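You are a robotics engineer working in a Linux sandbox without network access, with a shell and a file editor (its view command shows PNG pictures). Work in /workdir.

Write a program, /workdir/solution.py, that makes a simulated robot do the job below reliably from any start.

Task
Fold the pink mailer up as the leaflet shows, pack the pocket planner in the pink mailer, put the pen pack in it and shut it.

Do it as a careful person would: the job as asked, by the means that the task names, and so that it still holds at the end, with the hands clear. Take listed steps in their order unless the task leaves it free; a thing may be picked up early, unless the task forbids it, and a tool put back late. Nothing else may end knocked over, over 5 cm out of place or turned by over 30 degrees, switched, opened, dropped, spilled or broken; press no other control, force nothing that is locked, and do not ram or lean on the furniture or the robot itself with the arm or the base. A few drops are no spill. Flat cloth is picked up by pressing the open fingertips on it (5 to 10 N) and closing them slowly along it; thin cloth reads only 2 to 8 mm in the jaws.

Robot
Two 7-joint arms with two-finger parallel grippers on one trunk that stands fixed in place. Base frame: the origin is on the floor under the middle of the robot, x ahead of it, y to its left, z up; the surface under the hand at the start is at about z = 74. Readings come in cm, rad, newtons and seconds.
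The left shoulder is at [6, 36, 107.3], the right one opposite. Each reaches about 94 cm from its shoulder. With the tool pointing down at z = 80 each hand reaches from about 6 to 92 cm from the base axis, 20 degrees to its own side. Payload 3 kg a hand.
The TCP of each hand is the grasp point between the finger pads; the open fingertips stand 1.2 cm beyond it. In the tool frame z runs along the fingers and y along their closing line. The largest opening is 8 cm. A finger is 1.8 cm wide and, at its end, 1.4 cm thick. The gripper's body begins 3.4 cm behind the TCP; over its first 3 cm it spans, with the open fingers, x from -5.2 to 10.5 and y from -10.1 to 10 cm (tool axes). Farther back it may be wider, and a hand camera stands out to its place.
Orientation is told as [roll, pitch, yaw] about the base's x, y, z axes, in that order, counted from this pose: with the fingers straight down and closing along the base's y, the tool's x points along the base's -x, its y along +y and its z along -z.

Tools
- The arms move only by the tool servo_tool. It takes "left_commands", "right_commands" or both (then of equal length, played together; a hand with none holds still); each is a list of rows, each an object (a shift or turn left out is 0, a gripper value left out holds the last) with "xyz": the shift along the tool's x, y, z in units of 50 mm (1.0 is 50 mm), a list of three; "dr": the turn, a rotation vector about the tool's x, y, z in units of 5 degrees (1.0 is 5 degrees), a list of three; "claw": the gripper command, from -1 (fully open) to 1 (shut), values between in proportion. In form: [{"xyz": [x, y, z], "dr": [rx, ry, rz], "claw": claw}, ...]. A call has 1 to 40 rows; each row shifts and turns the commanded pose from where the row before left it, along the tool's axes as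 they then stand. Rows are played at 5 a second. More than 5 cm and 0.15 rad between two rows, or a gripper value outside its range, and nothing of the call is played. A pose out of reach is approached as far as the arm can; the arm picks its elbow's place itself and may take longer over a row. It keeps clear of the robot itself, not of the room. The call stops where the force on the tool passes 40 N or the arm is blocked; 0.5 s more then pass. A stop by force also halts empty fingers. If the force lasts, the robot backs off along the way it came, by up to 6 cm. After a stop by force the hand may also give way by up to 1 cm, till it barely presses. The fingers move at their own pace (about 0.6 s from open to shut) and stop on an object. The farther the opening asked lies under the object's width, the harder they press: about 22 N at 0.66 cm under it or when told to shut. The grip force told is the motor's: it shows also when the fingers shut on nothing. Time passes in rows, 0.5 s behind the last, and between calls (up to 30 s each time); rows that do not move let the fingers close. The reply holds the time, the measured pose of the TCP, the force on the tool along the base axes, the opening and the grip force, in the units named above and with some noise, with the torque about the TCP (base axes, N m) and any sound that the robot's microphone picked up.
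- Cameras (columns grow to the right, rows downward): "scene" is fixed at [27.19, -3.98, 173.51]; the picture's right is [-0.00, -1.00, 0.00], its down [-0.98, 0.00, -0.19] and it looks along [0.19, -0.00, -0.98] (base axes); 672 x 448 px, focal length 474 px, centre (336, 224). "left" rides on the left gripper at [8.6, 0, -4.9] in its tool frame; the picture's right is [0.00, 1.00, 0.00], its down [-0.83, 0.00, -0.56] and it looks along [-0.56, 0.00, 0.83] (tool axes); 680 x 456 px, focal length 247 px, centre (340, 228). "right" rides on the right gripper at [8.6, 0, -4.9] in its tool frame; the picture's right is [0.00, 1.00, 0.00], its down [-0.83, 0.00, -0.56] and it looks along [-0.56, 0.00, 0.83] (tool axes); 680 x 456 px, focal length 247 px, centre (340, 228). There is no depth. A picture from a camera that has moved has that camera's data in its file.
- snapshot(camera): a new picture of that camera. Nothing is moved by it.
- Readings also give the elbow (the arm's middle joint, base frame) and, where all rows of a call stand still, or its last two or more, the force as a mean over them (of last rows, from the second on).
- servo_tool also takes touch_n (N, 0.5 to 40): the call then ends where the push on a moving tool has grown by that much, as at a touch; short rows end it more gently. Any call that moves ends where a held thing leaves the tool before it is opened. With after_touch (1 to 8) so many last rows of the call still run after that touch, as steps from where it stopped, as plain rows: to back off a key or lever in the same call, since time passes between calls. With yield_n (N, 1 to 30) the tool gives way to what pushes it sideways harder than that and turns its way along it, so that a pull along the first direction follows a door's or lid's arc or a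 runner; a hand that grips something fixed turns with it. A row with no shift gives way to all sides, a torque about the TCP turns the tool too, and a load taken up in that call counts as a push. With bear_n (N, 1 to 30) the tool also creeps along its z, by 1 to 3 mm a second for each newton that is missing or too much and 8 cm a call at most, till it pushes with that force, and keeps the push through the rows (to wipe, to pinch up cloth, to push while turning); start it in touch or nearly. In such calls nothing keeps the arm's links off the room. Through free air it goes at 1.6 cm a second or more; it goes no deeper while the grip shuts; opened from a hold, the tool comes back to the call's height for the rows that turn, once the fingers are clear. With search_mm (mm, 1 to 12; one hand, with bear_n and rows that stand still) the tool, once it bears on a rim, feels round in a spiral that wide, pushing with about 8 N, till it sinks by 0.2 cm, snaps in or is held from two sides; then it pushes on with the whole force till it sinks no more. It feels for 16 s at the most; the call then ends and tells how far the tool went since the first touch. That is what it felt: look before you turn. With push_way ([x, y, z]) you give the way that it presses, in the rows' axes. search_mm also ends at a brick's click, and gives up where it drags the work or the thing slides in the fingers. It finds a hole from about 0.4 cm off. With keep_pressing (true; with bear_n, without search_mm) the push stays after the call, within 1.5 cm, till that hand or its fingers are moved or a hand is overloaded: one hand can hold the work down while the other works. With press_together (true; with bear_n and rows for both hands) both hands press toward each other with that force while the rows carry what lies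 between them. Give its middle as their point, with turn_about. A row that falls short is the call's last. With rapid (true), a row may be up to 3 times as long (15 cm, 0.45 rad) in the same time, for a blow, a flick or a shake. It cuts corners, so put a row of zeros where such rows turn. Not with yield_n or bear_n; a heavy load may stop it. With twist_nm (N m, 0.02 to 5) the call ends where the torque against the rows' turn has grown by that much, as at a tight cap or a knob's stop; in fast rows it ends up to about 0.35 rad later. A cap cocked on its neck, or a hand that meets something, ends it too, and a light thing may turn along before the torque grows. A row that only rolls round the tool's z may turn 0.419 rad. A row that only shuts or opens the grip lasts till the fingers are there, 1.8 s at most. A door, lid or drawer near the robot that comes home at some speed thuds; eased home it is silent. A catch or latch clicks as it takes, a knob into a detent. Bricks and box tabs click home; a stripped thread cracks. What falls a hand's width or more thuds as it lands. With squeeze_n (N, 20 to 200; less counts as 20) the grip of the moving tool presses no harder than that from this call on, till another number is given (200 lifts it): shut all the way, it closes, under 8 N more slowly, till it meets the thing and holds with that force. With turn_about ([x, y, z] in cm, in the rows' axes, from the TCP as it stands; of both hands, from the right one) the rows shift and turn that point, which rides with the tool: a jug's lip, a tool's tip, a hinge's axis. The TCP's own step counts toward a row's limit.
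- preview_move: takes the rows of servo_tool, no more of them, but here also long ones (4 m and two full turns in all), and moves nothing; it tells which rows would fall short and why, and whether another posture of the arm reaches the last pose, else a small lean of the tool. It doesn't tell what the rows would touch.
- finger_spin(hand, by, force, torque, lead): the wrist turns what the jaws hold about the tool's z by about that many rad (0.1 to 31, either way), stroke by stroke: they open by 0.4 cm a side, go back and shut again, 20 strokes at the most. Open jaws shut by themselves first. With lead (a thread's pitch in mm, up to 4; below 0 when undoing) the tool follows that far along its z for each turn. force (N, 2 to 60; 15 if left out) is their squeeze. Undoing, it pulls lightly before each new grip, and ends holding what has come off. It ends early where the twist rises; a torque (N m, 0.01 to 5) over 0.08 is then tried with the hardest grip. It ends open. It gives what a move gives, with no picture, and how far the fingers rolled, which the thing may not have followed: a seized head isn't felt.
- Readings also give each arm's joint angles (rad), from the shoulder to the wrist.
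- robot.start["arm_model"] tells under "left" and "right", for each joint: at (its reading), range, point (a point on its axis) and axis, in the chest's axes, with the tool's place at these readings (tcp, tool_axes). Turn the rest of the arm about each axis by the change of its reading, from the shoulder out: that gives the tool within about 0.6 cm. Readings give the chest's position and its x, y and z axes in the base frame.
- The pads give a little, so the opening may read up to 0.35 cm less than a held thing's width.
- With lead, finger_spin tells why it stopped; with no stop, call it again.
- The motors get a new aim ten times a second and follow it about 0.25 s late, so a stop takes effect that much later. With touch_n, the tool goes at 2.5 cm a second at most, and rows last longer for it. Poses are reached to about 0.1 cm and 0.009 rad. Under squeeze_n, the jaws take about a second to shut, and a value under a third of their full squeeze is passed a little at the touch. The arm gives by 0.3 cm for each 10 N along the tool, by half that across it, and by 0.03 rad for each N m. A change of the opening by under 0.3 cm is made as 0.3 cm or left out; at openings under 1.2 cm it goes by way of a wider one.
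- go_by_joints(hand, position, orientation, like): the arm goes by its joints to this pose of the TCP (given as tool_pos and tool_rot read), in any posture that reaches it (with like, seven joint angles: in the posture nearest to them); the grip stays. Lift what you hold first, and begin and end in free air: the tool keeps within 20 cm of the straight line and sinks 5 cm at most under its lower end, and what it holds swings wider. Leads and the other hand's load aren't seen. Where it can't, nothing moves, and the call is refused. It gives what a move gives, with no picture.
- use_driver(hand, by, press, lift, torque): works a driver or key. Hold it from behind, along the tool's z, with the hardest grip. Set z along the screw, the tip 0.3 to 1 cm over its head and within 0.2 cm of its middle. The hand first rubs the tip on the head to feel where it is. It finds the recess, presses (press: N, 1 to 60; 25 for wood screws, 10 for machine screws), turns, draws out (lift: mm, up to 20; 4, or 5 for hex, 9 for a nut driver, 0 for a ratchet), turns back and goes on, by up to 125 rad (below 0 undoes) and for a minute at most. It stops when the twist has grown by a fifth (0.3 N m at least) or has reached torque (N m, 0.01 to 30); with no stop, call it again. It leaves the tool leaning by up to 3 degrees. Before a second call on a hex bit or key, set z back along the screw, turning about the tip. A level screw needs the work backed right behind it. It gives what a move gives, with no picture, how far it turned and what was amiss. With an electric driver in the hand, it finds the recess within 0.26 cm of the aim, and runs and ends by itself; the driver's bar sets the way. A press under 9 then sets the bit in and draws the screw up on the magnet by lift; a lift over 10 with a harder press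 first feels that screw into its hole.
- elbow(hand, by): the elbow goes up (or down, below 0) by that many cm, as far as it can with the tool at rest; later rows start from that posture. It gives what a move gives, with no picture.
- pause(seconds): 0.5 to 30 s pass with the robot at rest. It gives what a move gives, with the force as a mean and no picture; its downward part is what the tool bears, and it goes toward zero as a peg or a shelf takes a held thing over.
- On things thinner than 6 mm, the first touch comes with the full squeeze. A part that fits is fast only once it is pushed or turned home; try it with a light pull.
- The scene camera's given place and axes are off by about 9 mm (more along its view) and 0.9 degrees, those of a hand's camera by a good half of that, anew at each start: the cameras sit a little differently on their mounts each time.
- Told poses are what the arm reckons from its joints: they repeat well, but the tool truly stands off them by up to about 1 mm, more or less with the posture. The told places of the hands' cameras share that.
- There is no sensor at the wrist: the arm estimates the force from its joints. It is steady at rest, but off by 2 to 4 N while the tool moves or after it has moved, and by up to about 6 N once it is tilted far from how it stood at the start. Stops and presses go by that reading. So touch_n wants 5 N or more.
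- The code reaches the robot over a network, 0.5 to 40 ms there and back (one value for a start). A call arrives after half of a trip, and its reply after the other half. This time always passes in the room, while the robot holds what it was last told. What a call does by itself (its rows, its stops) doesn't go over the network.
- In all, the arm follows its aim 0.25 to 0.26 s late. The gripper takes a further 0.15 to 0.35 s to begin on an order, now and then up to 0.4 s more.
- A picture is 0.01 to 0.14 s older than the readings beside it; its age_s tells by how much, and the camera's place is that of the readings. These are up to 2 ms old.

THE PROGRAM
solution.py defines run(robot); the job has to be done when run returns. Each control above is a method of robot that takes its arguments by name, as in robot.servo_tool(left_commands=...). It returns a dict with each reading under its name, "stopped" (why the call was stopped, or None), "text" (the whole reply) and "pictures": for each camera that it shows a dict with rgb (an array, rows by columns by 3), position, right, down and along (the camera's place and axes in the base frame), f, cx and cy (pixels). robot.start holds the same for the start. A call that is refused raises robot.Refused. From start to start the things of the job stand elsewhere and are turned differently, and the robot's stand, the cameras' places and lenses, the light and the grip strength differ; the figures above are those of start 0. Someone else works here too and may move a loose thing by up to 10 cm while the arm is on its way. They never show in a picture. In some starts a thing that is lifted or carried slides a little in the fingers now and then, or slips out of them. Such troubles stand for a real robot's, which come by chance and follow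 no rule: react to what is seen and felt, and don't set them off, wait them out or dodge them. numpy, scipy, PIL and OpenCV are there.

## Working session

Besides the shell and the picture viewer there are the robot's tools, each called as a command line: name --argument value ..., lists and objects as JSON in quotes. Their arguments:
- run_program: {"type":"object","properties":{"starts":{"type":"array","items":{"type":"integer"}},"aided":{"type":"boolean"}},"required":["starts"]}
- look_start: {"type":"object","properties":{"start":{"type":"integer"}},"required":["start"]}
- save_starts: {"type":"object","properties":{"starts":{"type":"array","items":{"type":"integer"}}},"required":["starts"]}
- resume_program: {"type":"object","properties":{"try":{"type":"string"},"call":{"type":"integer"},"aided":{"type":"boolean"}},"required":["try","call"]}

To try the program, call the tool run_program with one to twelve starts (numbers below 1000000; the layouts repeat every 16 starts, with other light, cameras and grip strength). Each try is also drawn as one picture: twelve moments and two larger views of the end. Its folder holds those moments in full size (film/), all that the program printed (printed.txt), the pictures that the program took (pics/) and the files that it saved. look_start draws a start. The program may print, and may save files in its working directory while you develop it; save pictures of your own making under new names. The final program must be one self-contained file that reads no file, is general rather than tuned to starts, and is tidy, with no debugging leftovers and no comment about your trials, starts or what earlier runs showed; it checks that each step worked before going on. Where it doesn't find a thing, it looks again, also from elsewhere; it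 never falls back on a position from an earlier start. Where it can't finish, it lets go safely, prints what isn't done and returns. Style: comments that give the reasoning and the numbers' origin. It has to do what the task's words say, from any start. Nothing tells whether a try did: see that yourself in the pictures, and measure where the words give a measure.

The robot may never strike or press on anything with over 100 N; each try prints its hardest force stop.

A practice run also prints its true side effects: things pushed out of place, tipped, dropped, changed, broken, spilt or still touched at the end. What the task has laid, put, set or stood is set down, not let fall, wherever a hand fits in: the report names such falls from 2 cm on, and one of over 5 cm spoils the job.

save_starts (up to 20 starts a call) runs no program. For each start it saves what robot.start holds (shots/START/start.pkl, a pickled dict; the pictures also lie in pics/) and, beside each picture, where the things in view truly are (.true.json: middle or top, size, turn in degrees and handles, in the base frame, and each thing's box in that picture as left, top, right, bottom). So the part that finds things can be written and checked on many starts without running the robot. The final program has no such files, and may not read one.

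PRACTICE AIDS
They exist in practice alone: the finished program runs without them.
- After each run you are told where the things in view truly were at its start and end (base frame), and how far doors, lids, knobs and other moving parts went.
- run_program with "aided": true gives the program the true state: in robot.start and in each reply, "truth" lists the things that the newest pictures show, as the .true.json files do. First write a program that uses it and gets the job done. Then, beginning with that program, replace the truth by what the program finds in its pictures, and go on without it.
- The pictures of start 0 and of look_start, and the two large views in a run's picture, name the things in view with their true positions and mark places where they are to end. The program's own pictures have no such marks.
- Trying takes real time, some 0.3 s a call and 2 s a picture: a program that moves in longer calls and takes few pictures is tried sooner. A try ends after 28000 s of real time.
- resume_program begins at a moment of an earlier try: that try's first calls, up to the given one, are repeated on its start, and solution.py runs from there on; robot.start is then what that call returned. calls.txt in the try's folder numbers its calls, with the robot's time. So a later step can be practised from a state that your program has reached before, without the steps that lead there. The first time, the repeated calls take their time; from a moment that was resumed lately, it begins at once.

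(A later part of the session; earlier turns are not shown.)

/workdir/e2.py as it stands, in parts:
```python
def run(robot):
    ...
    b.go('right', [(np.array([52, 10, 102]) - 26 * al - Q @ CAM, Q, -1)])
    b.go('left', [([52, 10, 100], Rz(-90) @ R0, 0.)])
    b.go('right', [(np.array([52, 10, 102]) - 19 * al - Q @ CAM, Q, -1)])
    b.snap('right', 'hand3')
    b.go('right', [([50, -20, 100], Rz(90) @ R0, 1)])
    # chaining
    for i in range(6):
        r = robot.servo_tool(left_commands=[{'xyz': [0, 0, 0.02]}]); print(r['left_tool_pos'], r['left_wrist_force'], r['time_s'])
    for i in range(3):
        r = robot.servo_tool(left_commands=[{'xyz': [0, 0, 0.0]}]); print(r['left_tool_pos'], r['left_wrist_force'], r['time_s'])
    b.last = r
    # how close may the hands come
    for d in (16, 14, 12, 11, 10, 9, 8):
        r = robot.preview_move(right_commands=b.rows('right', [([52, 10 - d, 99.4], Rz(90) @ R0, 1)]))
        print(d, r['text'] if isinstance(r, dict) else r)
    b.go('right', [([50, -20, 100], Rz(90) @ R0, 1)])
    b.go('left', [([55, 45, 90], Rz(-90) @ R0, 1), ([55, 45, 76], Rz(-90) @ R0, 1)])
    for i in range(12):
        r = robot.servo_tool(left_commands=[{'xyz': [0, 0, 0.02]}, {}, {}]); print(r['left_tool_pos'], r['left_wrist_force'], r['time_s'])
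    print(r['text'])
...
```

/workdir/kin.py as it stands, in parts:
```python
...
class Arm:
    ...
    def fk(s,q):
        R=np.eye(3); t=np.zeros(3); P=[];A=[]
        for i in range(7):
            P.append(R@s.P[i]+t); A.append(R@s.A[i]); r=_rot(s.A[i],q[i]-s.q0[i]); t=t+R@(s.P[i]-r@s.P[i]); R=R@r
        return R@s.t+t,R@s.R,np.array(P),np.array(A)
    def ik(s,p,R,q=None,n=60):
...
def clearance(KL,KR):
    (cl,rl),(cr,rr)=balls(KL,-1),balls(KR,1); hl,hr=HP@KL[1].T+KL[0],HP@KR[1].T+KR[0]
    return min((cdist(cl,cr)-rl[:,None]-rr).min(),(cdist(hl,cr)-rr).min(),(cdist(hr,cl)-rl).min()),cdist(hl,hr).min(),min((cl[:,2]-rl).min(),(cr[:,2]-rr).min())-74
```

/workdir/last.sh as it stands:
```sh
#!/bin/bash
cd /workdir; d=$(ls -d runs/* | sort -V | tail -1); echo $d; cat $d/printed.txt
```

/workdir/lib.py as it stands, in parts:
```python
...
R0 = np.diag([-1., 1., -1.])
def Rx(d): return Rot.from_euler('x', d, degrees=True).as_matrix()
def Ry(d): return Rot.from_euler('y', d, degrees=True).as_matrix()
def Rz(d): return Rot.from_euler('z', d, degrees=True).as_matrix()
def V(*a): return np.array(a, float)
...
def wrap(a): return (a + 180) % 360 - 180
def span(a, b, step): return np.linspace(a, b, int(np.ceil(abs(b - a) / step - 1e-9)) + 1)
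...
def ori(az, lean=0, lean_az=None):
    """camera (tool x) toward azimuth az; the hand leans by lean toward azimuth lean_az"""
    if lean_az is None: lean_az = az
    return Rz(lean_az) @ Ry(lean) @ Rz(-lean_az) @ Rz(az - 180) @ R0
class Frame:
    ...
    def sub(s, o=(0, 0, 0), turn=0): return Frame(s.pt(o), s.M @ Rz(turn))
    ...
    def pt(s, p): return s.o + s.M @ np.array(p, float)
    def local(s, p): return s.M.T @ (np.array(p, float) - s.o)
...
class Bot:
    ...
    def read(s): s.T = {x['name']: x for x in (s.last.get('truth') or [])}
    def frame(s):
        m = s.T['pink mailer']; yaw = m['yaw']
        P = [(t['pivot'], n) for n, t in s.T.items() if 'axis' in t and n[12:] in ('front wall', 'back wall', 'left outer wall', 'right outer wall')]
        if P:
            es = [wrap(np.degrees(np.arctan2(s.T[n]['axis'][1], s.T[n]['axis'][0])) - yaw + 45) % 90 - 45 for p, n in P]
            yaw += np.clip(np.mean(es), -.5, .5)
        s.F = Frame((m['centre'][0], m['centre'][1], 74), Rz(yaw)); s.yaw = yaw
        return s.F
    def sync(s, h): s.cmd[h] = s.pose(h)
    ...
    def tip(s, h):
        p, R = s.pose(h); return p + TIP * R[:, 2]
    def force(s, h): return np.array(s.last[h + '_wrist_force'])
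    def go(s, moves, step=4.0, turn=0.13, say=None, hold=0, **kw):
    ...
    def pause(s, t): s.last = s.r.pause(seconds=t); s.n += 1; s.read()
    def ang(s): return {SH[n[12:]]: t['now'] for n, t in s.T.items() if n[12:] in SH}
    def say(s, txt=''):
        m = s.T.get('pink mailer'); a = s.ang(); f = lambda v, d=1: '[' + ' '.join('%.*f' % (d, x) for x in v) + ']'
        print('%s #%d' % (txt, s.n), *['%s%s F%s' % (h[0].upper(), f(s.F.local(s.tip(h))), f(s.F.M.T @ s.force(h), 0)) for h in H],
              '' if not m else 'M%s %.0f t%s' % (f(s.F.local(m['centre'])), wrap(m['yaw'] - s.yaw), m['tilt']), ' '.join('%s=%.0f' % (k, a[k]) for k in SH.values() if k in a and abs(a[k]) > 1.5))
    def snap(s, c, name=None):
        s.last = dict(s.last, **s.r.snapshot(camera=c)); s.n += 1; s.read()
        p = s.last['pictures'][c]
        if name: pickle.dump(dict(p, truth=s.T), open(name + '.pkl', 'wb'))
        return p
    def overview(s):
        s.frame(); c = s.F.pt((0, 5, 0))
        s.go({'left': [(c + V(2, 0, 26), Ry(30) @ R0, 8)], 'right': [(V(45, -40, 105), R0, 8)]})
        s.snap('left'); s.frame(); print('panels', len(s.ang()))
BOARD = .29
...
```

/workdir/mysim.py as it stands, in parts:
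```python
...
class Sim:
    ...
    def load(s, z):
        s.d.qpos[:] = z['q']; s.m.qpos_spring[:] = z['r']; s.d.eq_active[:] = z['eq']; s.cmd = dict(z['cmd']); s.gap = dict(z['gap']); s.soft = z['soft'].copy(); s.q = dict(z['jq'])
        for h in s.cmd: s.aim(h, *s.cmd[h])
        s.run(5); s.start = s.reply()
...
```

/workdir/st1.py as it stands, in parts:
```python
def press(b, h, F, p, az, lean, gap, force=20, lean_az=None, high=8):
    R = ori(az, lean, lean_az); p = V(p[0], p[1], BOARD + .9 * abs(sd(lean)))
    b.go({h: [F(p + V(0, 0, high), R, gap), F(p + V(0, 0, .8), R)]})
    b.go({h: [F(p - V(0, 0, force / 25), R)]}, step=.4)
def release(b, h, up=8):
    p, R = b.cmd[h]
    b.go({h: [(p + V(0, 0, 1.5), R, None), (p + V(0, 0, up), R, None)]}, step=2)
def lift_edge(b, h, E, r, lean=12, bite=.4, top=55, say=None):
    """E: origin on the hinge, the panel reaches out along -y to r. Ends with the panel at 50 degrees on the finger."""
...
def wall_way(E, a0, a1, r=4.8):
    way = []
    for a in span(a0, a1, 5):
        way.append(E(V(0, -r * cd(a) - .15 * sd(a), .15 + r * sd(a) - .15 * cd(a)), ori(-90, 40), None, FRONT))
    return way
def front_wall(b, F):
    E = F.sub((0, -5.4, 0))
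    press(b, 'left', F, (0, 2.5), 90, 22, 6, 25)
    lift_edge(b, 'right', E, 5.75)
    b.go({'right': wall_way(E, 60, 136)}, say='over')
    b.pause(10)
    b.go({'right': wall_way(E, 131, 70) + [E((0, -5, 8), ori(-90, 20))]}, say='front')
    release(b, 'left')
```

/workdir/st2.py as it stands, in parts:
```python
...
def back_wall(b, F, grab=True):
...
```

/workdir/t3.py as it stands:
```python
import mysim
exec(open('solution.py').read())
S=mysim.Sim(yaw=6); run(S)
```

run_program --starts '[1]' --aided true

```text
start 1: the program ran to its end; ended at 50 s after 38 calls; force stops 2, the hardest at 40 N; side effects: none; picture: runs/032_start1/film.png
truly, at the start (base frame, cm): pink mailer middle [54.0, 7.7, 74.1], turned 6.0 degrees; pocket planner middle [54.4, -24.8, 75.2], turned -108.0 degrees; pink mailer inside top [54.0, 8.1, 74.3], turned 6.0 degrees; pen pack middle [63.6, -28.1, 75.2], turned -113.0 degrees; pink mailer back wall middle [53.1, 16.1, 74.1], turned to -0.0 degrees (shut 90.0, open 0.0); pink mailer lid middle [52.2, 24.2, 74.1], turned to -0.0 degrees (shut 90.0, open 0.0); pink mailer left back ear middle [42.3, 14.7, 74.1], turned to 0.0 degrees (shut 90.0, open 0.0); pink mailer right back ear middle [63.9, 17.1, 74.1], turned to 0.0 degrees (shut 90.0, open 0.0); pink mailer left lid wing middle [42.4, 23.2, 74.1], turned to 0.0 degrees (shut 90.0, open 0.0); pink mailer right lid wing middle [62.0, 25.3, 74.1], turned to 0.0 degrees (shut 90.0, open 0.0); pink mailer left outer wall middle [42.3, 6.4, 74.1], turned to -0.0 degrees (shut 90.0, open 0.0); pink mailer tuck flap middle [51.3, 32.0, 74.1], turned to -0.0 degrees (shut 90.0, open 0.0); pink mailer right outer wall middle [65.8, 9.1, 74.1], turned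 to -0.0 degrees (shut 90.0, open 0.0); pink mailer left wall top middle [39.0, 6.1, 74.1], turned to 0.0 degrees (shut 90.0, open 0.0); pink mailer front wall middle [54.9, -0.5, 74.1], turned to 0.0 degrees (shut 90.0, open 0.0); pink mailer right wall top middle [69.0, 9.4, 74.1], turned to 0.0 degrees (shut 90.0, open 0.0)
truly, at the end (base frame, cm): pink mailer middle [53.6, 10.9, 74.2], turned 9.0 degrees; pocket planner middle [54.4, -24.8, 75.2], turned -108.0 degrees; pink mailer inside top [53.5, 11.3, 74.3], turned 9.0 degrees; pen pack middle [63.6, -28.1, 75.2], turned -113.0 degrees; pink mailer front wall middle [54.9, 2.7, 74.2], turned to 0.7 degrees (shut 90.0, open 0.0); pink mailer right front ear middle [65.6, 4.6, 74.2], turned to 0.1 degrees (shut 90.0, open 0.0); pink mailer right outer wall middle [65.2, 12.9, 74.2], turned to 0.4 degrees (shut 90.0, open 0.0); pink mailer right wall top middle [68.5, 13.4, 74.2], turned to -0.1 degrees (shut 90.0, open 0.0); pink mailer left front ear middle [44.2, 1.0, 74.2], turned to 0.7 degrees (shut 90.0, open 0.0); pink mailer right inner wall middle [71.7, 13.9, 74.2], turned to -0.1 degrees (shut 90.0, open 0.0); pink mailer back wall middle [52.2, 19.2, 74.2], turned to -0.0 degrees (shut 90.0, open 0.0); pink mailer left outer wall middle [41.9, 9.0, 74.2], turned to 0.1 degrees (shut 90.0, open 0.0); pink mailer right back ear middle [63.0, 20.8, 74.2], turned to 0.2 degrees (shut 90.0, open 0.0); pink mailer left wall top middle [38.7, 8.5, 74.2], turned to -0.0 degrees (shut 90.0, open 0.0); pink mailer left back ear middle [41.5, 17.3, 74.2], turned to 0.3 degrees (shut 90.0, open 0.0); pink mailer left inner wall middle [35.5, 7.9, 74.2], turned to -0.1 degrees (shut 90.0, open 0.0)
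truly, parts that move: pink mailer back wall turns from 90 (shut) to 0 (open) degrees: -0 at the start, -0 to -0 on the way, -0 at the end; pink mailer lid turns from 90 (shut) to 0 (open) degrees: -0 at the start, -0 to -0 on the way, -0 at the end; pink mailer left back ear turns from 90 (shut) to 0 (open) degrees: 0 at the start, 0 to 0.3 on the way, 0.3 at the end; pink mailer right back ear turns from 90 (shut) to 0 (open) degrees: 0 at the start, 0 to 0.2 on the way, 0.2 at the end; pink mailer left lid wing turns from 90 (shut) to 0 (open) degrees: 0 at the start, 0 to 0 on the way, 0 at the end; pink mailer right lid wing turns from 90 (shut) to 0 (open) degrees: 0 at the start, 0 to 0 on the way, 0 at the end; pink mailer left outer wall turns from 90 (shut) to 0 (open) degrees: -0 at the start, -0 to 0.5 on the way, 0.1 at the end; pink mailer tuck flap turns from 90 (shut) to 0 (open) degrees: -0 at the start, -0 to -0 on the way, -0 at the end
panels 12
press #5 L[4.0 -7.8 0.2] F[-4 5 20] R[-14.2 -46.4 29.8] F[-1 0 0] M[0.0 0.0 0.1] -0 t0 
squeeze #6 L[4.1 -7.8 0.2] F[-2 2 19] R[-14.2 -46.4 29.8] F[-1 0 0] M[0.0 0.4 0.2] 1 t0 
gap 6.26 7.3
 a7 g6.24/6 f17 a14 g6.19/6 f16 a0 g5.86/0 f16 a0 g5.94/0 f18
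off #11 L[4.0 -8.0 6.2] F[-0 2 -1] R[-14.2 -46.5 29.8] F[0 1 1] M[-0.0 0.9 0.1] 1 t0 
press #14 L[4.0 -7.8 0.2] F[-4 4 17] R[-15.2 -47.0 29.8] F[-0 1 0] M[0.0 0.0 0.1] -0 t0 
squeeze #15 L[4.1 -7.8 0.2] F[-3 5 18] R[-15.2 -47.0 29.8] F[-0 1 0] M[0.1 0.4 0.2] 1 t0 
gap 6.24 6.2
 a6 g6.19/5 f12 a0 g5.96/0 f12 a0 g5.88/0 f13 a0 g5.96/0 f15
off #20 L[3.9 -8.0 6.2] F[-1 -0 -0] R[-15.2 -47.1 29.8] F[-0 0 -0] M[0.1 0.9 0.2] 1 t0 
press #23 L[4.1 -7.8 0.2] F[-5 7 25] R[-15.8 -47.8 29.8] F[-1 1 -0] M[0.0 0.0 0.1] -0 t0 
STOP stopped in row 1 (left hand): the force on the tool passed its limit at 40 N (the readings
squeeze #24 L[4.1 -7.8 0.3] F[1 -0 1] R[-15.7 -47.8 29.8] F[-1 1 -0] M[-0.0 0.4 0.1] 1 t0 
gap 7.16 2.9
 a1 g7.77/0 f21 a1 g7.69/0 f21 a0 g7.58/0 f22 a0 g7.69/0 f20
off #29 L[4.0 -8.0 6.2] F[1 -2 -0] R[-15.7 -47.8 29.8] F[-1 1 -0] M[-0.0 0.5 0.2] 1 t0 
press #32 L[4.0 -7.7 0.2] F[-6 4 24] R[-16.2 -48.1 29.8] F[-0 0 -1] M[0.0 0.0 0.1] 0 t0 
STOP stopped in row 1 (left hand): the force on the tool passed its limit at 40 N (the readings
squeeze #33 L[4.1 -7.6 0.2] F[-2 6 1] R[-16.2 -48.1 29.8] F[-0 0 -1] M[0.0 0.8 0.2] 0 t0 
gap 7.12 0.1
 a1 g7.69/2 f22 a1 g7.60/0 f20 a1 g7.48/0 f22 a1 g7.33/0 f28
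off #38 L[4.0 -8.1 6.2] F[1 0 -1] R[-16.1 -48.1 29.8] F[-1 1 -0] M[-0.1 0.9 0.2] 0 t0
```

```bash
cd /workdir; cat > e14.py <<'E'
def tilt_lift(b, h, F, az, N, shut, top=33, t0=-1.8, dy=0):
    def at(lam, g, z, claw=None, y=0):
        R = Rx(-lam) @ ori(az); s = np.sign(R[1, 1])
        return F((4, -11.15 + 7.9 + y + dy, BOARD + z), R, claw, V(0, s * (g / 2 + 1.4), 0))
    b.go({h: [at(t0, 6.5, 4, 8), at(t0, 6.5, .6)]})
    b.snap(h)
    b.go({h: [at(t0, 6.5, -.3)]}, step=.4)
    b.go({h: [at(t0, 6.5, -.3, 6.3)]}, hold=3)
    rep = lambda: print(' a%.0f g%.2f/%.0f f%.0f,%.0f y%.1f|' % (b.ang().get('F', -99), b.last[h + '_finger_gap'], b.last[h + '_grip_force'], *b.force(h)[1:], F.local(b.T['pink mailer']['centre'])[1]), end='')
    rep()
    for l0, l1 in ((-2, 2), (2, 12), (12, 22), (22, 33)):
        if l1 > top: break
        b.go({h: [at(l, 6.4 - .5 * (l / 35) ** 2, -np.interp(l, [-2, 2], [.3, N / 24]), np.interp(l, [-2, 0, 30], [6.3, 5.9, 5.9 - shut])) for l in span(l0, l1, 2)[1:]]}); rep()
    print()
    p, R = b.cmd[h]
    if top > 30: b.pause(3)
    b.go({h: [(p + V(0, 0, .8), R, None), (p + V(0, 0, .8), R, 8), (p + V(0, 0, .8), R, 8), (p + V(0, 0, 2), R, 8), at(0, 8, 6, None, -1)]}, say='off')
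def run(robot):
    b = Bot(robot); b.overview(); F = b.frame()
    for N, shut, top, dy in ((22, .8, 12, 0), (22, 1.2, 12, .4), (15, 1.2, 12, -.4), (22, 1, 22, 0), (22, 1, 33, 0)):
        tilt_lift(b, 'left', b.frame(), 180, N, shut, top, dy=dy)
E
cat lib.py st1.py st2.py e14.py > solution.py
```

```text
(no output)
```

run_program --starts '[1]' --aided true

```text
start 1: the program ran to its end; ended at 56 s after 41 calls; force stops 1, the hardest at 40 N; side effects: none; picture: runs/033_start1/film.png
truly, at the start (base frame, cm): pink mailer middle [54.0, 7.7, 74.1], turned 6.0 degrees; pocket planner middle [54.4, -24.8, 75.2], turned -108.0 degrees; pink mailer inside top [54.0, 8.1, 74.3], turned 6.0 degrees; pen pack middle [63.6, -28.1, 75.2], turned -113.0 degrees; pink mailer back wall middle [53.1, 16.1, 74.1], turned to -0.0 degrees (shut 90.0, open 0.0); pink mailer lid middle [52.2, 24.2, 74.1], turned to -0.0 degrees (shut 90.0, open 0.0); pink mailer left back ear middle [42.3, 14.7, 74.1], turned to 0.0 degrees (shut 90.0, open 0.0); pink mailer right back ear middle [63.9, 17.1, 74.1], turned to 0.0 degrees (shut 90.0, open 0.0); pink mailer left lid wing middle [42.4, 23.2, 74.1], turned to 0.0 degrees (shut 90.0, open 0.0); pink mailer right lid wing middle [62.0, 25.3, 74.1], turned to 0.0 degrees (shut 90.0, open 0.0); pink mailer left outer wall middle [42.3, 6.4, 74.1], turned to -0.0 degrees (shut 90.0, open 0.0); pink mailer tuck flap middle [51.3, 32.0, 74.1], turned to -0.0 degrees (shut 90.0, open 0.0); pink mailer right outer wall middle [65.8, 9.1, 74.1], turned to -0.0 degrees (shut 90.0, open 0.0); pink mailer left wall top middle [39.0, 6.1, 74.1], turned to 0.0 degrees (shut 90.0, open 0.0); pink mailer front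 wall middle [54.9, -0.5, 74.1], turned to 0.0 degrees (shut 90.0, open 0.0); pink mailer right wall top middle [69.0, 9.4, 74.1], turned to 0.0 degrees (shut 90.0, open 0.0)
truly, at the end (base frame, cm): pink mailer middle [53.1, 13.5, 74.2], turned 10.0 degrees; pocket planner middle [54.4, -24.8, 75.2], turned -108.0 degrees; pink mailer inside top [53.0, 13.9, 74.3], turned 10.0 degrees; pen pack middle [63.6, -28.1, 75.2], turned -113.0 degrees; pink mailer front wall middle [54.6, 5.3, 74.3], turned to 3.1 degrees (shut 90.0, open 0.0); pink mailer right front ear middle [65.3, 7.3, 74.3], turned to 0.5 degrees (shut 90.0, open 0.0); pink mailer right outer wall middle [64.7, 15.6, 74.2], turned to 0.6 degrees (shut 90.0, open 0.0); pink mailer left front ear middle [43.9, 3.5, 74.3], turned to 0.3 degrees (shut 90.0, open 0.0); pink mailer right wall top middle [68.0, 16.1, 74.2], turned to -0.0 degrees (shut 90.0, open 0.0); pink mailer right inner wall middle [71.1, 16.7, 74.2], turned to -0.0 degrees (shut 90.0, open 0.0); pink mailer left outer wall middle [41.5, 11.4, 74.2], turned to 0.1 degrees (shut 90.0, open 0.0); pink mailer back wall middle [51.6, 21.7, 74.2], turned to -0.0 degrees (shut 90.0, open 0.0); pink mailer right back ear middle [62.4, 23.5, 74.2], turned to 0.3 degrees (shut 90.0, open 0.0); pink mailer left wall top middle [38.3, 10.8, 74.2], turned to -0.0 degrees (shut 90.0, open 0.0); pink mailer left back ear middle [41.0, 19.6, 74.2], turned to 0.3 degrees (shut 90.0, open 0.0); pink mailer left inner wall middle [35.1, 10.3, 74.2], turned to -0.0 degrees (shut 90.0, open 0.0)
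truly, parts that move: pink mailer back wall turns from 90 (shut) to 0 (open) degrees: -0 at the start, -0 to -0 on the way, -0 at the end; pink mailer lid turns from 90 (shut) to 0 (open) degrees: -0 at the start, -0 to -0 on the way, -0 at the end; pink mailer left back ear turns from 90 (shut) to 0 (open) degrees: 0 at the start, 0 to 0.3 on the way, 0.3 at the end; pink mailer right back ear turns from 90 (shut) to 0 (open) degrees: 0 at the start, 0 to 0.3 on the way, 0.3 at the end; pink mailer left lid wing turns from 90 (shut) to 0 (open) degrees: 0 at the start, 0 to 0 on the way, 0 at the end; pink mailer right lid wing turns from 90 (shut) to 0 (open) degrees: 0 at the start, 0 to 0 on the way, 0 at the end; pink mailer left outer wall turns from 90 (shut) to 0 (open) degrees: -0 at the start, -0 to 0.3 on the way, 0.1 at the end; pink mailer tuck flap turns from 90 (shut) to 0 (open) degrees: -0 at the start, -0 to -0 on the way, -0 at the end
panels 12
 a1 g6.28/0 f0,7 y0.2| a4 g5.98/3 f1,16 y0.3| a14 g5.88/8 f-2,12 y0.4|
off #9 L[3.9 -9.6 6.3] F[1 1 1] R[-14.2 -46.4 29.8] F[0 1 1] M[0.0 1.2 0.1] 1 t0 
STOP stopped in row 2 (left hand): the force on the tool passed its limit at 40 N (the readings
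 a1 g6.57/0 f-0,-1 y0.7| a1 g5.86/1 f2,17 y0.8| a1 g5.50/0 f2,12 y0.7|
off #16 L[3.9 -9.3 6.3] F[1 -1 0] R[-14.7 -47.5 29.8] F[-0 0 0] M[-0.0 1.3 0.2] 1 t0 
 a1 g6.40/3 f3,6 y-0.2| a1 g5.78/0 f0,9 y0.0| a1 g5.42/0 f-2,6 y0.0|
off #23 L[4.0 -10.1 6.3] F[2 1 -0] R[-15.6 -48.5 29.8] F[-0 0 0] M[-0.0 0.4 0.1] -0 t0 
 a1 g6.40/2 f0,9 y0.2| a3 g6.30/12 f0,15 y0.2| a0 g5.42/0 f-2,12 y0.7| a0 g4.98/0 f-0,12 y0.7|
off #31 L[4.0 -9.7 6.2] F[1 0 -1] R[-15.6 -48.9 29.8] F[-1 -0 -0] M[0.0 1.7 0.2] 1 t0 
 a0 g6.40/3 f-1,8 y0.1| a4 g5.92/3 f-2,18 y0.2| a14 g5.86/11 f-4,14 y0.2| a3 g5.21/0 f-3,14 y0.2| a3 g4.75/0 f-2,11 y0.1|
off #41 L[4.0 -9.7 6.3] F[0 -1 -0] R[-16.6 -50.3 29.8] F[-1 -0 -0] M[-0.1 1.2 0.2] 1 t0 F=3
```

```bash
cd /workdir; python - <<'E'
s=open('st1.py').read()
s=s[:s.index('def front_wall')]
s+='''def arrange(b, F, to, yaw):
    pivot = V(0, 4.5, 0); p0 = F.pt(pivot); p1 = Frame((*to, 74), Rz(yaw)).pt(pivot); turn = wrap(yaw - b.yaw); az = 160 - turn / 2
    at = lambda p, t, z: Frame(p, np.eye(3))((0, 0, BOARD + z), ori(az + turn * t), 8)
    b.go({'left': [at(p0, 0, 8), at(p0, 0, .8)]})
    b.go({'left': [at(p0, 0, -.55)]}, step=.4, say='on')
    b.go({'left': [at(p1, 0, -.55), at(p1, .5, -.55), at(p1, 1, -.55)]}, step=1.5, say='slid')
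    b.go({'left': [at(p1, 1, 2), at(p1, 1, 12)]})
def front_wall(b, F):
    E = F.sub((0, -5.4, 0))
    b.go({'left': [F((0, -20, 15), ori(-90))], 'right': [F((0, 10, 15), ori(90))]})
    press(b, 'right', F, (0, 2.5), 90, 22, 6, 25)
    b.snap('left')
    for i in range(4):
        lift_edge(b, 'left', E, 5.75); b.say('lift')
        if b.ang()['F'] > 30: break
        b.go({'left': [E((0, -7, 6), ori(-90))]})
    b.go({'left': wall_way(E, 60, 125)}, say='over')
    b.pause(3)
    b.go({'left': wall_way(E, 120, 65) + [E((0, -6, 9), ori(-90, 20))]}, say='front')
    release(b, 'right')
'''
open('st1.py','w').write(s)
s=open('lib.py').read()
s=s.replace("""        s.frame(); c = s.F.pt((0, 5, 0))
        s.go({'left': [(c + V(2, 0, 26), Ry(30) @ R0, 8)], 'right': [(V(45, -40, 105), R0, 8)]})
        s.snap('left'); s.frame(); print('panels', len(s.ang()))""","""        if c is None: c = s.frame().pt((0, 5, 0))
        s.go({'left': [(V(*c[:2], 74) + V(2, 0, 28), Ry(30) @ R0, 8)], 'right': [(V(45, -30, 105), R0, 8)]})
        s.snap('left'); return s.frame()""").replace("def overview(s):","def overview(s, c=None):")
open('lib.py','w').write(s)
E
cat > e15.py <<'E'
def run(robot):
    b = Bot(robot); F = b.overview()
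    arrange(b, F, (52, 22), 180); F = b.overview(); print(F.o, b.yaw)
    front_wall(b, F); F = b.frame()
    b.go({'right':[F((0,25,15),ori(90))],'left':[F((0,-10,15),ori(0))]}); b.snap('left'); F = b.frame()
    back_wall(b, F)
    b.snap('left'); b.say('end')
E
cat lib.py st1.py st2.py e15.py > solution.py; python t3.py | cut -c1-140 | grep -v "^(" 
```

```text
on #4 L[-0.0 4.5 0.3] F[0 0 14] R[-12.9 -36.9 29.8] F[-0 -0 0] M[-0.0 0.0 0.1] -0 t0 
slid #5 L[-1.0 9.7 0.3] F[-0 0 14] R[-12.9 -36.9 29.8] F[-0 -0 0] M[3.5 11.3 0.1] 107 t0 
[56.28 19.65 74.  ] 112.62180986234121
  NOTE 9  WARN {arms 0.3}
  NOTE 10  WARN {arms 1.8}
  NOTE 13  WARN {arms -3.0}
  NOTE 14  WARN {arms -3.9}
  NOTE 15  WARN {arms -4.2}
  NOTE 16  WARN {arms -4.9}
  NOTE 17  WARN {arms -4.8}
lift #17 L[0.0 -8.9 3.4] F[-0 -3 0] R[-0.0 2.7 0.6] F[-0 10 26] M[-0.0 0.3 0.1] -0 t0 F=53
over #18 L[0.0 -3.5 3.8] F[1 -2 6] R[-0.0 2.7 0.6] F[-0 10 26] M[-0.0 0.2 0.1] -0 t0 F=121
front #20 L[-0.0 -11.4 9.0] F[0 -0 0] R[-0.0 2.7 0.6] F[-0 9 26] M[-0.0 0.2 0.1] -0 t0 F=70
pinch #25 L[-0.0 -5.6 2.5] F[-0 -1 1] R[0.0 25.0 15.0] F[0 0 0] M[0.0 -0.0 0.1] -0 t0 F=85
  NOTE 33  WARN {arms 1.6}
free #33 L[0.0 6.0 13.2] F[0 -1 14] R[-0.0 45.0 14.0] F[0 0 0] M[-0.0 5.6 5.5] -0 t91 F=6 B=91
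  NOTE 40 touch {front wall|left mid1  0.1}
open #40 L[0.0 -5.4 2.4] F[0 -0 -0] R[-0.0 45.0 14.0] F[0 0 0] M[-0.0 0.4 0.7] 0 t6 F=52 B=73
  NOTE 41 touch {front wall|left mid1  0.5}
up #41 L[0.0 -5.4 9.4] F[0 0 0] R[-0.0 45.0 14.0] F[0 0 0] M[-0.0 0.6 1.4] 0 t14 F=50 B=71 L=-3
end #42 L[0.0 -5.4 9.4] F[0 0 0] R[-0.0 45.0 14.0] F[0 0 0] M[-0.0 0.6 1.4] 0 t14 F=50 B=71 L=-3
```

```bash
cd /workdir; python - <<'E'
s=open('e15.py').read()
s=s.replace("    arrange(b, F, (52, 22), 180); F = b.overview(); print(F.o, b.yaw)\n","""    for i in range(3):
        arrange(b, F, (52, 22), 180); F = b.overview(); print(F.o, b.yaw)
        if abs(wrap(b.yaw - 180)) < 5 and np.linalg.norm(F.o[:2] - (52, 22)) < 2: break
""")
open('e15.py','w').write(s)
E
cat lib.py st1.py st2.py e15.py > solution.py
```

```text
(no output)
```

run_program --starts '[1]' --aided true

```text
start 1: the program ran to its end; ended at 124 s after 73 calls; force stops 8, the hardest at 45 N; side effects: none; picture: runs/034_start1/film.png
truly, at the start (base frame, cm): pink mailer middle [54.0, 7.7, 74.1], turned 6.0 degrees; pocket planner middle [54.4, -24.8, 75.2], turned -108.0 degrees; pink mailer inside top [54.0, 8.1, 74.3], turned 6.0 degrees; pen pack middle [63.6, -28.1, 75.2], turned -113.0 degrees; pink mailer back wall middle [53.1, 16.1, 74.1], turned to -0.0 degrees (shut 90.0, open 0.0); pink mailer lid middle [52.2, 24.2, 74.1], turned to -0.0 degrees (shut 90.0, open 0.0); pink mailer left back ear middle [42.3, 14.7, 74.1], turned to 0.0 degrees (shut 90.0, open 0.0); pink mailer right back ear middle [63.9, 17.1, 74.1], turned to 0.0 degrees (shut 90.0, open 0.0); pink mailer left lid wing middle [42.4, 23.2, 74.1], turned to 0.0 degrees (shut 90.0, open 0.0); pink mailer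 right lid wing middle [62.0, 25.3, 74.1], turned to 0.0 degrees (shut 90.0, open 0.0); pink mailer left outer wall middle [42.3, 6.4, 74.1], turned to -0.0 degrees (shut 90.0, open 0.0); pink mailer tuck flap middle [51.3, 32.0, 74.1], turned to -0.0 degrees (shut 90.0, open 0.0); pink mailer right outer wall middle [65.8, 9.1, 74.1], turned to -0.0 degrees (shut 90.0, open 0.0); pink mailer left wall top middle [39.0, 6.1, 74.1], turned to 0.0 degrees (shut 90.0, open 0.0); pink mailer front wall middle [54.9, -0.5, 74.1], turned to 0.0 degrees (shut 90.0, open 0.0); pink mailer right wall top middle [69.0, 9.4, 74.1], turned to 0.0 degrees (shut 90.0, open 0.0)
truly, at the end (base frame, cm): pink mailer middle [53.2, 12.1, 74.2], turned 5.0 degrees; pocket planner middle [54.4, -24.8, 75.2], turned -108.0 degrees; pink mailer inside top [53.2, 12.5, 74.3], turned 5.0 degrees; pink mailer front wall middle [54.0, 3.8, 74.2], turned to -0.5 degrees (shut 90.0, open 0.0); pink mailer left front ear middle [43.2, 2.9, 74.2], turned to 0.1 degrees (shut 90.0, open 0.0); pink mailer right front ear middle [64.8, 5.0, 74.2], turned to 0.0 degrees (shut 90.0, open 0.0); pink mailer left outer wall middle [41.5, 11.0, 74.2], turned to -0.0 degrees (shut 90.0, open 0.0); pink mailer right outer wall middle [65.0, 13.2, 74.2], turned to -0.0 degrees (shut 90.0, open 0.0); pink mailer back wall middle [52.4, 20.4, 74.2], turned to 0.1 degrees (shut 90.0, open 0.0); pink mailer left wall top middle [38.2, 10.7, 74.2], turned to -0.0 degrees (shut 90.0, open 0.0); pink mailer right wall top middle [68.2, 13.5, 74.2], turned to 0.0 degrees (shut 90.0, open 0.0); pink mailer left back ear middle [41.6, 19.3, 74.2], turned to 0.8 degrees (shut 90.0, open 0.0); pink mailer right back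 ear middle [63.3, 21.3, 74.2], turned to 0.2 degrees (shut 90.0, open 0.0); pink mailer left inner wall middle [35.0, 10.4, 74.2], turned to -0.0 degrees (shut 90.0, open 0.0); pink mailer right inner wall middle [71.5, 13.8, 74.2], turned to 0.0 degrees (shut 90.0, open 0.0); pink mailer lid middle [51.7, 28.6, 74.2], turned to 0.1 degrees (shut 90.0, open 0.0)
truly, parts that move: pink mailer back wall turns from 90 (shut) to 0 (open) degrees: -0 at the start, -0 to 0.1 on the way, 0.1 at the end; pink mailer lid turns from 90 (shut) to 0 (open) degrees: -0 at the start, -0 to 0.1 on the way, 0.1 at the end; pink mailer left back ear turns from 90 (shut) to 0 (open) degrees: 0 at the start, 0 to 0.8 on the way, 0.8 at the end; pink mailer right back ear turns from 90 (shut) to 0 (open) degrees: 0 at the start, 0 to 0.2 on the way, 0.2 at the end; pink mailer left lid wing turns from 90 (shut) to 0 (open) degrees: 0 at the start, 0 to 0.2 on the way, 0.2 at the end; pink mailer right lid wing turns from 90 (shut) to 0 (open) degrees: 0 at the start, 0 to 0.1 on the way, 0.1 at the end; pink mailer left outer wall turns from 90 (shut) to 0 (open) degrees: -0 at the start, -0 to 0.1 on the way, -0 at the end; pink mailer tuck flap turns from 90 (shut) to 0 (open) degrees: -0 at the start, -0 to -0 on the way, 0 at the end
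0.2] -0 t0 
  NOTE 62 left hand out of reach, approached as far as the arm can: row 1 (row 1: the arm would meet the other arm; short by 1.3 cm and 0.122 rad)
(70, 25, 0.7) #62 L[0.1 -12.0 2.6] F[1 1 1] R[-3.1 -17.6 25.6] F[-1 0 1] M[0.0 0.0 0.2] -0 t0 
  NOTE 63 left hand out of reach, approached as far as the arm can: row 1 (row 1: the arm would meet the other arm; short by 1.8 cm and 0.122 rad)
(92, 5, 0.6) #63 L[0.1 -12.0 2.6] F[1 1 1] R[-3.1 -17.6 25.6] F[-1 0 1] M[0.0 0.0 0.2] -0 t0 
  NOTE 64 right hand out of reach, approached as far as the arm can: row 1 (row 1: the arm would meet the other arm; short by 3.8 cm and 0.052 rad)
free #64 L[0.1 -12.0 2.6] F[1 1 1] R[-3.1 -17.6 25.6] F[-1 0 1] M[0.0 0.0 0.2] -0 t0 
  NOTE 65 left hand out of reach, approached as far as the arm can: row 1 (row 1: the arm would meet the other arm; short by 2.1 cm and 0.122 rad)
(115, 0, 0.5) #65 L[0.1 -12.0 2.6] F[1 1 1] R[-3.1 -17.6 25.6] F[-1 1 1] M[0.0 0.0 0.2] -0 t0 
  NOTE 66 left hand out of reach, approached as far as the arm can: row 3 (row 3: the arm would meet the other arm; short by 2.5 cm and 0.122 rad)
(133, -5, 0.3) #66 L[0.1 -7.4 4.2] F[1 0 -1] R[-3.1 -17.6 25.6] F[-0 0 1] M[0.0 0.0 0.2] -0 t0 
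  NOTE 68 left hand out of reach, approached as far as the arm can: row 1 (row 1: the arm would meet the other arm; short by 2.4 cm and 0.122 rad)
(85, 20, 0) #68 L[0.1 -7.5 4.2] F[1 0 -0] R[-3.1 -17.6 25.6] F[-0 0 1] M[0.0 0.0 0.2] -0 t0 
  NOTE 69 left hand out of reach, approached as far as the arm can: row 1 (row 1: the arm would meet the other arm; short by 1.8 cm and 0.122 rad)
(40, 55, 0) #69 L[0.1 -7.5 4.2] F[1 0 -1] R[-3.1 -17.6 25.6] F[-0 0 1] M[0.0 0.0 0.2] -0 t0 
  NOTE 70 left hand out of reach, approached as far as the arm can: row 1 (row 1: the arm would meet the other arm; short by 0.7 cm and 0.122 rad)
(0, 92, 0) #70 L[0.1 -7.5 4.2] F[0 0 -2] R[-3.1 -17.6 25.6] F[-0 0 1] M[0.0 0.0 0.2] -0 t0 
  NOTE 71 left hand out of reach, approached as far as the arm can: row 2 (row 2: the arm would meet the other arm; short by 0.3 cm and 0.122 rad)
open #71 L[0.1 -7.2 4.0] F[1 -2 -1] R[-3.1 -17.7 25.6] F[-1 -0 -0] M[0.0 0.0 0.2] -0 t0 
  NOTE 72 left hand out of reach, approached as far as the arm can: row 1 (row 1: joint 7 at its end (1 is at the shoulder); short by 0.8 cm and 0.122 rad)
up #72 L[0.1 -7.2 4.0] F[1 -2 -0] R[-3.1 -17.7 25.5] F[-1 -0 -0] M[0.0 0.0 0.2] -0 t0 
end #73 L[0.1 -7.2 4.0] F[1 -2 -0] R[-3.1 -17.7 25.5] F[-1 -0 -0] M[0.0 0.0 0.2] -0 t0
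```

```bash
cd /workdir; ./last.sh | head -14 | cut -c1-150
```

```text
runs/034_start1
on #4 L[0.0 4.5 0.3] F[-4 2 14] R[-13.1 -36.5 29.8] F[-1 1 0] M[0.0 0.0 0.1] -0 t0 
STOP stopped in row 3 (left hand): the force on the tool passed its limit at 40 N (the readings
slid #5 L[-0.1 5.0 0.4] F[-0 1 -1] R[-13.1 -36.5 29.8] F[-1 1 0] M[0.0 0.4 0.2] -0 t0 
[54.   8.1 74. ] 6.340191745909912
on #10 L[0.0 4.5 0.3] F[-4 4 14] R[-13.2 -36.9 29.8] F[-1 0 1] M[0.0 0.0 0.1] -0 t0 
STOP stopped in row 5 (left hand): the force on the tool passed its limit at 40 N (the readings
slid #11 L[-0.5 8.1 0.3] F[1 1 3] R[-13.1 -36.9 29.8] F[-1 0 0] M[-0.2 2.2 0.2] -1 t0 
[53.6 10.3 74. ] 5.710593137499643
on #16 L[-0.0 4.5 0.3] F[-5 3 14] R[-12.6 -39.3 29.8] F[-1 1 -0] M[0.0 0.0 0.1] 0 t0 
STOP stopped in row 3 (left hand): the force on the tool passed its limit at 40 N (the readings
slid #17 L[-0.5 6.4 0.3] F[0 -2 1] R[-12.5 -39.3 29.8] F[-0 1 -0] M[-0.3 1.2 0.1] -1 t0 
[53.2 11.5 74. ] 5.142764557884227
  NOTE 21 left hand out of reach, approached as far as the arm can: row 8 (row 8: the arm would meet the other arm; short by 1.8 cm and 0.122 rad) rig
```

```bash
cd /workdir; cat > e16.py <<'E'
def run(robot):
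    b = Bot(robot); F = b.overview()
    for N, step, d, turn in ((3, .5, (0, 4), 0), (6, .5, (0, 4), 0), (6, 1.2, (-4, 0), 0), (10, .5, (4, 0), 0), (10, .5, (0, -4), 0), (3, .5, (0, 0), 30), (6, .5, (0, 0), 30), (10, .5, (0, 0), 30)):
        F = b.frame(); p = F.pt((0, 4.5, BOARD)); W = Frame((0, 0, 0), np.eye(3))
        b.go({'left': [W(p + V(0, 0, 3), ori(160), 8), W(p + V(0, 0, .2), ori(160))]})
        b.go({'left': [W(p + V(0, 0, .1), ori(160))]}, hold=5, bear_n=N); b.sync('left'); q, R = b.cmd['left']; f0 = b.force('left')
        b.go({'left': [(q + V(*d, 0), Rz(turn) @ R, None)]}, step=step, turn=.06, bear_n=N); b.sync('left')
        print(N, step, d, turn, 'tip', b.tip('left') - p, 'F', f0, b.force('left'), 'moved', V(*b.T['pink mailer']['centre'][:2]) - F.o[:2], round(wrap(b.T['pink mailer']['yaw'] - b.yaw)))
        q, R = b.cmd['left']; b.go({'left': [(q + V(0, 0, 3), R, None)]})
    print(b.last['text'][-600:])
E
cat lib.py e16.py > solution.py
```

```text
(no output)
```

run_program --starts '[1]' --aided true

```text
start 1: the program ran to its end; ended at 48 s after 34 calls; force stops 7, the hardest at 40 N; side effects: none; picture: runs/035_start1/film.png
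truly, at the start (base frame, cm): pink mailer middle [54.0, 7.7, 74.1], turned 6.0 degrees; pocket planner middle [54.4, -24.8, 75.2], turned -108.0 degrees; pink mailer inside top [54.0, 8.1, 74.3], turned 6.0 degrees; pen pack middle [63.6, -28.1, 75.2], turned -113.0 degrees; pink mailer back wall middle [53.1, 16.1, 74.1], turned to -0.0 degrees (shut 90.0, open 0.0); pink mailer lid middle [52.2, 24.2, 74.1], turned to -0.0 degrees (shut 90.0, open 0.0); pink mailer left back ear middle [42.3, 14.7, 74.1], turned to 0.0 degrees (shut 90.0, open 0.0); pink mailer right back ear middle [63.9, 17.1, 74.1], turned to 0.0 degrees (shut 90.0, open 0.0); pink mailer left lid wing middle [42.4, 23.2, 74.1], turned to 0.0 degrees (shut 90.0, open 0.0); pink mailer right lid wing middle [62.0, 25.3, 74.1], turned to 0.0 degrees (shut 90.0, open 0.0); pink mailer left outer wall middle [42.3, 6.4, 74.1], turned to -0.0 degrees (shut 90.0, open 0.0); pink mailer tuck flap middle [51.3, 32.0, 74.1], turned to -0.0 degrees (shut 90.0, open 0.0); pink mailer right outer wall middle [65.8, 9.1, 74.1], turned to -0.0 degrees (shut 90.0, open 0.0); pink mailer left wall top middle [39.0, 6.1, 74.1], turned to 0.0 degrees (shut 90.0, open 0.0); pink mailer front wall middle [54.9, -0.5, 74.1], turned to 0.0 degrees (shut 90.0, open 0.0); pink mailer right wall top middle [69.0, 9.4, 74.1], turned to 0.0 degrees (shut 90.0, open 0.0)
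truly, at the end (base frame, cm): pink mailer middle [55.6, 9.8, 74.1], turned 10.0 degrees; pocket planner middle [54.4, -24.8, 75.2], turned -108.0 degrees; pink mailer inside top [55.5, 10.2, 74.3], turned 10.0 degrees; pen pack middle [63.6, -28.1, 75.2], turned -113.0 degrees; pink mailer back wall middle [54.2, 18.0, 74.1], turned to -0.0 degrees (shut 90.0, open 0.0); pink mailer right back ear middle [64.9, 19.7, 74.2], turned to 0.1 degrees (shut 90.0, open 0.0); pink mailer left back ear middle [43.5, 16.0, 74.2], turned to 0.2 degrees (shut 90.0, open 0.0); pink mailer lid middle [52.8, 26.1, 74.2], turned to 0.0 degrees (shut 90.0, open 0.0); pink mailer right outer wall middle [67.2, 11.8, 74.2], turned to 0.0 degrees (shut 90.0, open 0.0); pink mailer left outer wall middle [44.0, 7.8, 74.2], turned to 0.0 degrees (shut 90.0, open 0.0); pink mailer front wall middle [57.0, 1.6, 74.2], turned to 0.1 degrees (shut 90.0, open 0.0); pink mailer right lid wing middle [62.5, 27.8, 74.2], turned to 0.2 degrees (shut 90.0, open 0.0); pink mailer left lid wing middle [43.1, 24.5, 74.2], turned to 0.2 degrees (shut 90.0, open 0.0); pink mailer right wall top middle [70.5, 12.3, 74.2], turned to 0.0 degrees (shut 90.0, open 0.0); pink mailer left wall top middle [40.7, 7.2, 74.2], turned to 0.0 degrees (shut 90.0, open 0.0); pink mailer right front ear middle [67.7, 3.5, 74.2], turned to 0.0 degrees (shut 90.0, open 0.0)
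truly, parts that move: pink mailer back wall turns from 90 (shut) to 0 (open) degrees: -0 at the start, -0 to -0 on the way, -0 at the end; pink mailer lid turns from 90 (shut) to 0 (open) degrees: -0 at the start, -0 to -0 on the way, 0 at the end; pink mailer left back ear turns from 90 (shut) to 0 (open) degrees: 0 at the start, 0 to 0.2 on the way, 0.2 at the end; pink mailer right back ear turns from 90 (shut) to 0 (open) degrees: 0 at the start, 0 to 0.1 on the way, 0.1 at the end; pink mailer left lid wing turns from 90 (shut) to 0 (open) degrees: 0 at the start, 0 to 0.2 on the way, 0.2 at the end; pink mailer right lid wing turns from 90 (shut) to 0 (open) degrees: 0 at the start, 0 to 0.2 on the way, 0.2 at the end; pink mailer left outer wall turns from 90 (shut) to 0 (open) degrees: -0 at the start, -0 to 0.3 on the way, 0 at the end; pink mailer tuck flap turns from 90 (shut) to 0 (open) degrees: -0 at the start, -0 to -0 on the way, -0 at the end
3 0.5 (0, 4) 0 tip [0.05 4.   0.05] F [-0.5  1.5  3. ] [ 1.2 -1.3  4.9] moved [0.2 1.4] 1
STOP stopped in row 2 (left hand): the force on the tool passed its limit at 40 N (the readings
6 0.5 (0, 4) 0 tip [0.01 3.94 0.03] F [0.2 0.2 6.2] [-0.1 -2.   7.2] moved [0.2 1.7] 0
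STOP stopped in row 2 (left hand): the force on the tool passed its limit at 40 N (the readings
6 1.2 (-4, 0) 0 tip [-3.86 -0.12  0.05] F [-0.2  1.4  3.9] [ 3.1 -1.1  4.8] moved [-1.8 -0.1] 0
STOP stopped in row 2 (left hand): the force on the tool passed its limit at 40 N (the readings
10 0.5 (4, 0) 0 tip [3.98 0.01 0.03] F [-3.8  1.6  9.5] [-2.8  0.6 11.7] moved [ 2.9 -0.3] 0
STOP stopped in row 2 (left hand): the force on the tool passed its limit at 40 N (the readings
STOP stopped in row 4 (left hand): the force on the tool passed its limit at 40 N (the readings
10 0.5 (0, -4) 0 tip [ 0.03 -1.12  0.04] F [-4.6  3.7 11.5] [-0.4  0.   1.4] moved [ 0.1 -0.5] 0
3 0.5 (0, 0) 30 tip [-0.01 -0.11  0.03] F [-0.9  0.   3.3] [-0.6  0.6  4. ] moved [-0.2 -0.1] 1
6 0.5 (0, 0) 30 tip [-0.02  0.02  0.04] F [-1.3  0.   6.2] [-0.7  0.2  4.7] moved [0.3 0.1] 2
STOP stopped in row 6 (left hand): the force on the tool passed its limit at 40 N (the readings
STOP stopped in row 5 (left hand): the force on the tool passed its limit at 40 N (the readings
10 0.5 (0, 0) 30 tip [ 0.13 -0.03  0.06] F [-3.2  1.2  9.5] [-1.2  1.8  1.5] moved [ 0.1 -0.1] 1
joint angles: [0.396, 0.487, 0.019, 2.253, -0.021, 0.403, 0.29]
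left_elbow: [26.3, 27.31, 131.39]
right_tool_pos: [45.02, -30.01, 105.0]
right_tool_rot: [0.002, 0.0, 0.0]
right_wrist_force: [-0.1, 0.6, -0.2]
right_torque: [0.04, -0.17, 0.11]
right_finger_gap: 8.0
right_grip_force: 0.0
right_joint angles: [0.066, -0.447, 0.082, 2.583, 0.044, 1.004, 0.117]
right_elbow: [-0.29, -35.69, 139.4]
left joints allow a turn about the tool's z of: [4.712, -2.443]
chest position: [0.01, 0.0, 107.29]
chest axes: [[1.0, 0.0, -0.0002], [0.0, 1.0, 0.0], [0.0002, 0.0, 1.0]]
stops so far: 7, the hardest at 40 N
```

```bash
cd /workdir; cat >> kin.py <<'E'
R0 = np.diag([-1., 1., -1.])
class Ghost:
    """kinematics only"""
    def __init__(s,c=(52,22),yaw=180,ang={}):
        s.arm={h:Arm(h) for h in ('left','right')}; s.q={h:a.q0 for h,a in s.arm.items()}; s.cmd={h:a.fk(a.q0)[:2] for h,a in s.arm.items()}
        s.truth=[{'name':'pink mailer','centre':[*c,74.1],'yaw':yaw,'tilt':0}]+[{'name':'pink mailer '+k,'now':v} for k,v in ang.items()]; s.w={}; s.start=s.reply()
    def reply(s):
        r={'stopped':None,'text':'','truth':s.truth,'pictures':{'left':0,'right':0}}
        for h,(p,R) in s.cmd.items(): r.update({h+'_tool_pos':list(p),h+'_tool_rot':list(Rot.from_matrix(R@R0).as_euler('xyz')),h+'_wrist_force':[0,0,0],h+'_finger_gap':.3,h+'_grip_force':20})
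        return r
    def worst(s,k,v): s.w[k]=min(s.w.get(k,99),round(float(v),1))
    def servo_tool(s,left_commands=None,right_commands=None,**kw):
        C={h:c for h,c in (('left',left_commands),('right',right_commands)) if c}; n=len(next(iter(C.values())))
        for i in range(n):
            for h in C:
                p,R=s.cmd[h]; row=C[h][i]; s.cmd[h]=(p+R@np.array(row.get('xyz',[0,0,0]))*5,R@Rot.from_rotvec(np.radians(row.get('dr',[0,0,0]))*5).as_matrix())
            if i%2 and i<n-1: continue
            K={}
            for h in s.cmd:
                s.q[h],e=s.arm[h].ik(*s.cmd[h],s.q[h],20); K[h]=s.arm[h].fk(s.q[h])
                if e>.003: s.worst(h[0]+'!',-e*30)
                m=np.minimum(s.q[h]-s.arm[h].lim[:,0],s.arm[h].lim[:,1]-s.q[h])
                if m.min()<.25: s.worst(h[0]+str(m.argmin()+1),m.min())
            a,hh,t=clearance(K['left'],K['right']); s.worst('a',a); s.worst('h',hh)
            if t<3: s.worst('t',t)
        return s.reply()
    def pause(s,seconds): return s.reply()
    def snapshot(s,camera): return s.reply()
    def take(s): w,s.w=s.w,{}; return ' '.join('%s%s'%(k,':%g'%v) for k,v in w.items())
E
cat > g1.py <<'E'
import kin,io,contextlib,json,glob
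exec(open('lib.py').read()); exec(open('st1.py').read()); exec(open('st2.py').read())
Bot.say=lambda s,t='':0
print({x['foot_top_z'][0] for f in glob.glob('shots/*/pics/*.true.json') for x in (lambda d:d if isinstance(d,list) else d['things'])(json.load(open(f))) if x['name']=='pink mailer'})
for c in ((49,18),(49,25),(58,18),(58,25)):
  for yaw in (145,160,175,190):
    G=kin.Ghost(c,yaw,{'front wall':50}); b=Bot(G); F=b.frame()
    b.go({'left': [F((0, -20, 15), ori(-90))], 'right': [F((0, 10, 15), ori(90))]}); G.take()
    front_wall(b,F); a=G.take()
    b.go({'right':[F((0,25,15),ori(90))],'left':[F((0,-10,15),ori(0))]}); back_wall(b,F)
    print(c,yaw,a,'|',G.take())
E
time python g1.py
```

```text
{74.0}
(49, 18) 145 a:2.3 h:3.8 | a:5.4 h:3.9 r6:0.2 r4:0 r!:-0.8 r1:0
(49, 18) 160 a:5.1 h:3.8 | a:5.4 h:3.9 r4:0
(49, 18) 175 a:6.8 h:3.8 | a:5.4 h:3.9
(49, 18) 190 a:5.5 h:3.8 | a:4.3 h:3.9
(49, 25) 145 a:0.1 h:3.8 | a:5.4 h:3.9 r4:0
(49, 25) 160 a:2.9 h:3.8 | a:5.4 h:3.9 r4:0
(49, 25) 175 a:6 h:3.8 | a:5.4 h:3.9
(49, 25) 190 a:5.6 h:3.8 | a:5.4 h:3.9
(58, 18) 145 a:1.2 h:3.8 | a:5.4 h:3.9 r4:0 r!:-0.3
(58, 18) 160 a:3.7 h:3.8 | a:5.4 h:3.9 r4:0.1
(58, 18) 175 a:4 h:3.8 | a:5.4 h:3.9
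(58, 18) 190 a:2.7 h:3.8 | a:4.6 h:3.9
(58, 25) 145 a:-0.4 h:3.8 | a:5.4 h:3.9 r4:0.1
(58, 25) 160 a:2 h:3.8 | a:5.4 h:3.9 r4:0.2
(58, 25) 175 a:3.9 h:3.8 | a:5.4 h:3.9
(58, 25) 190 a:2.3 h:3.8 | a:5.4 h:3.9
real	0m6.965s
user	0m6.835s
sys	0m0.117s
```

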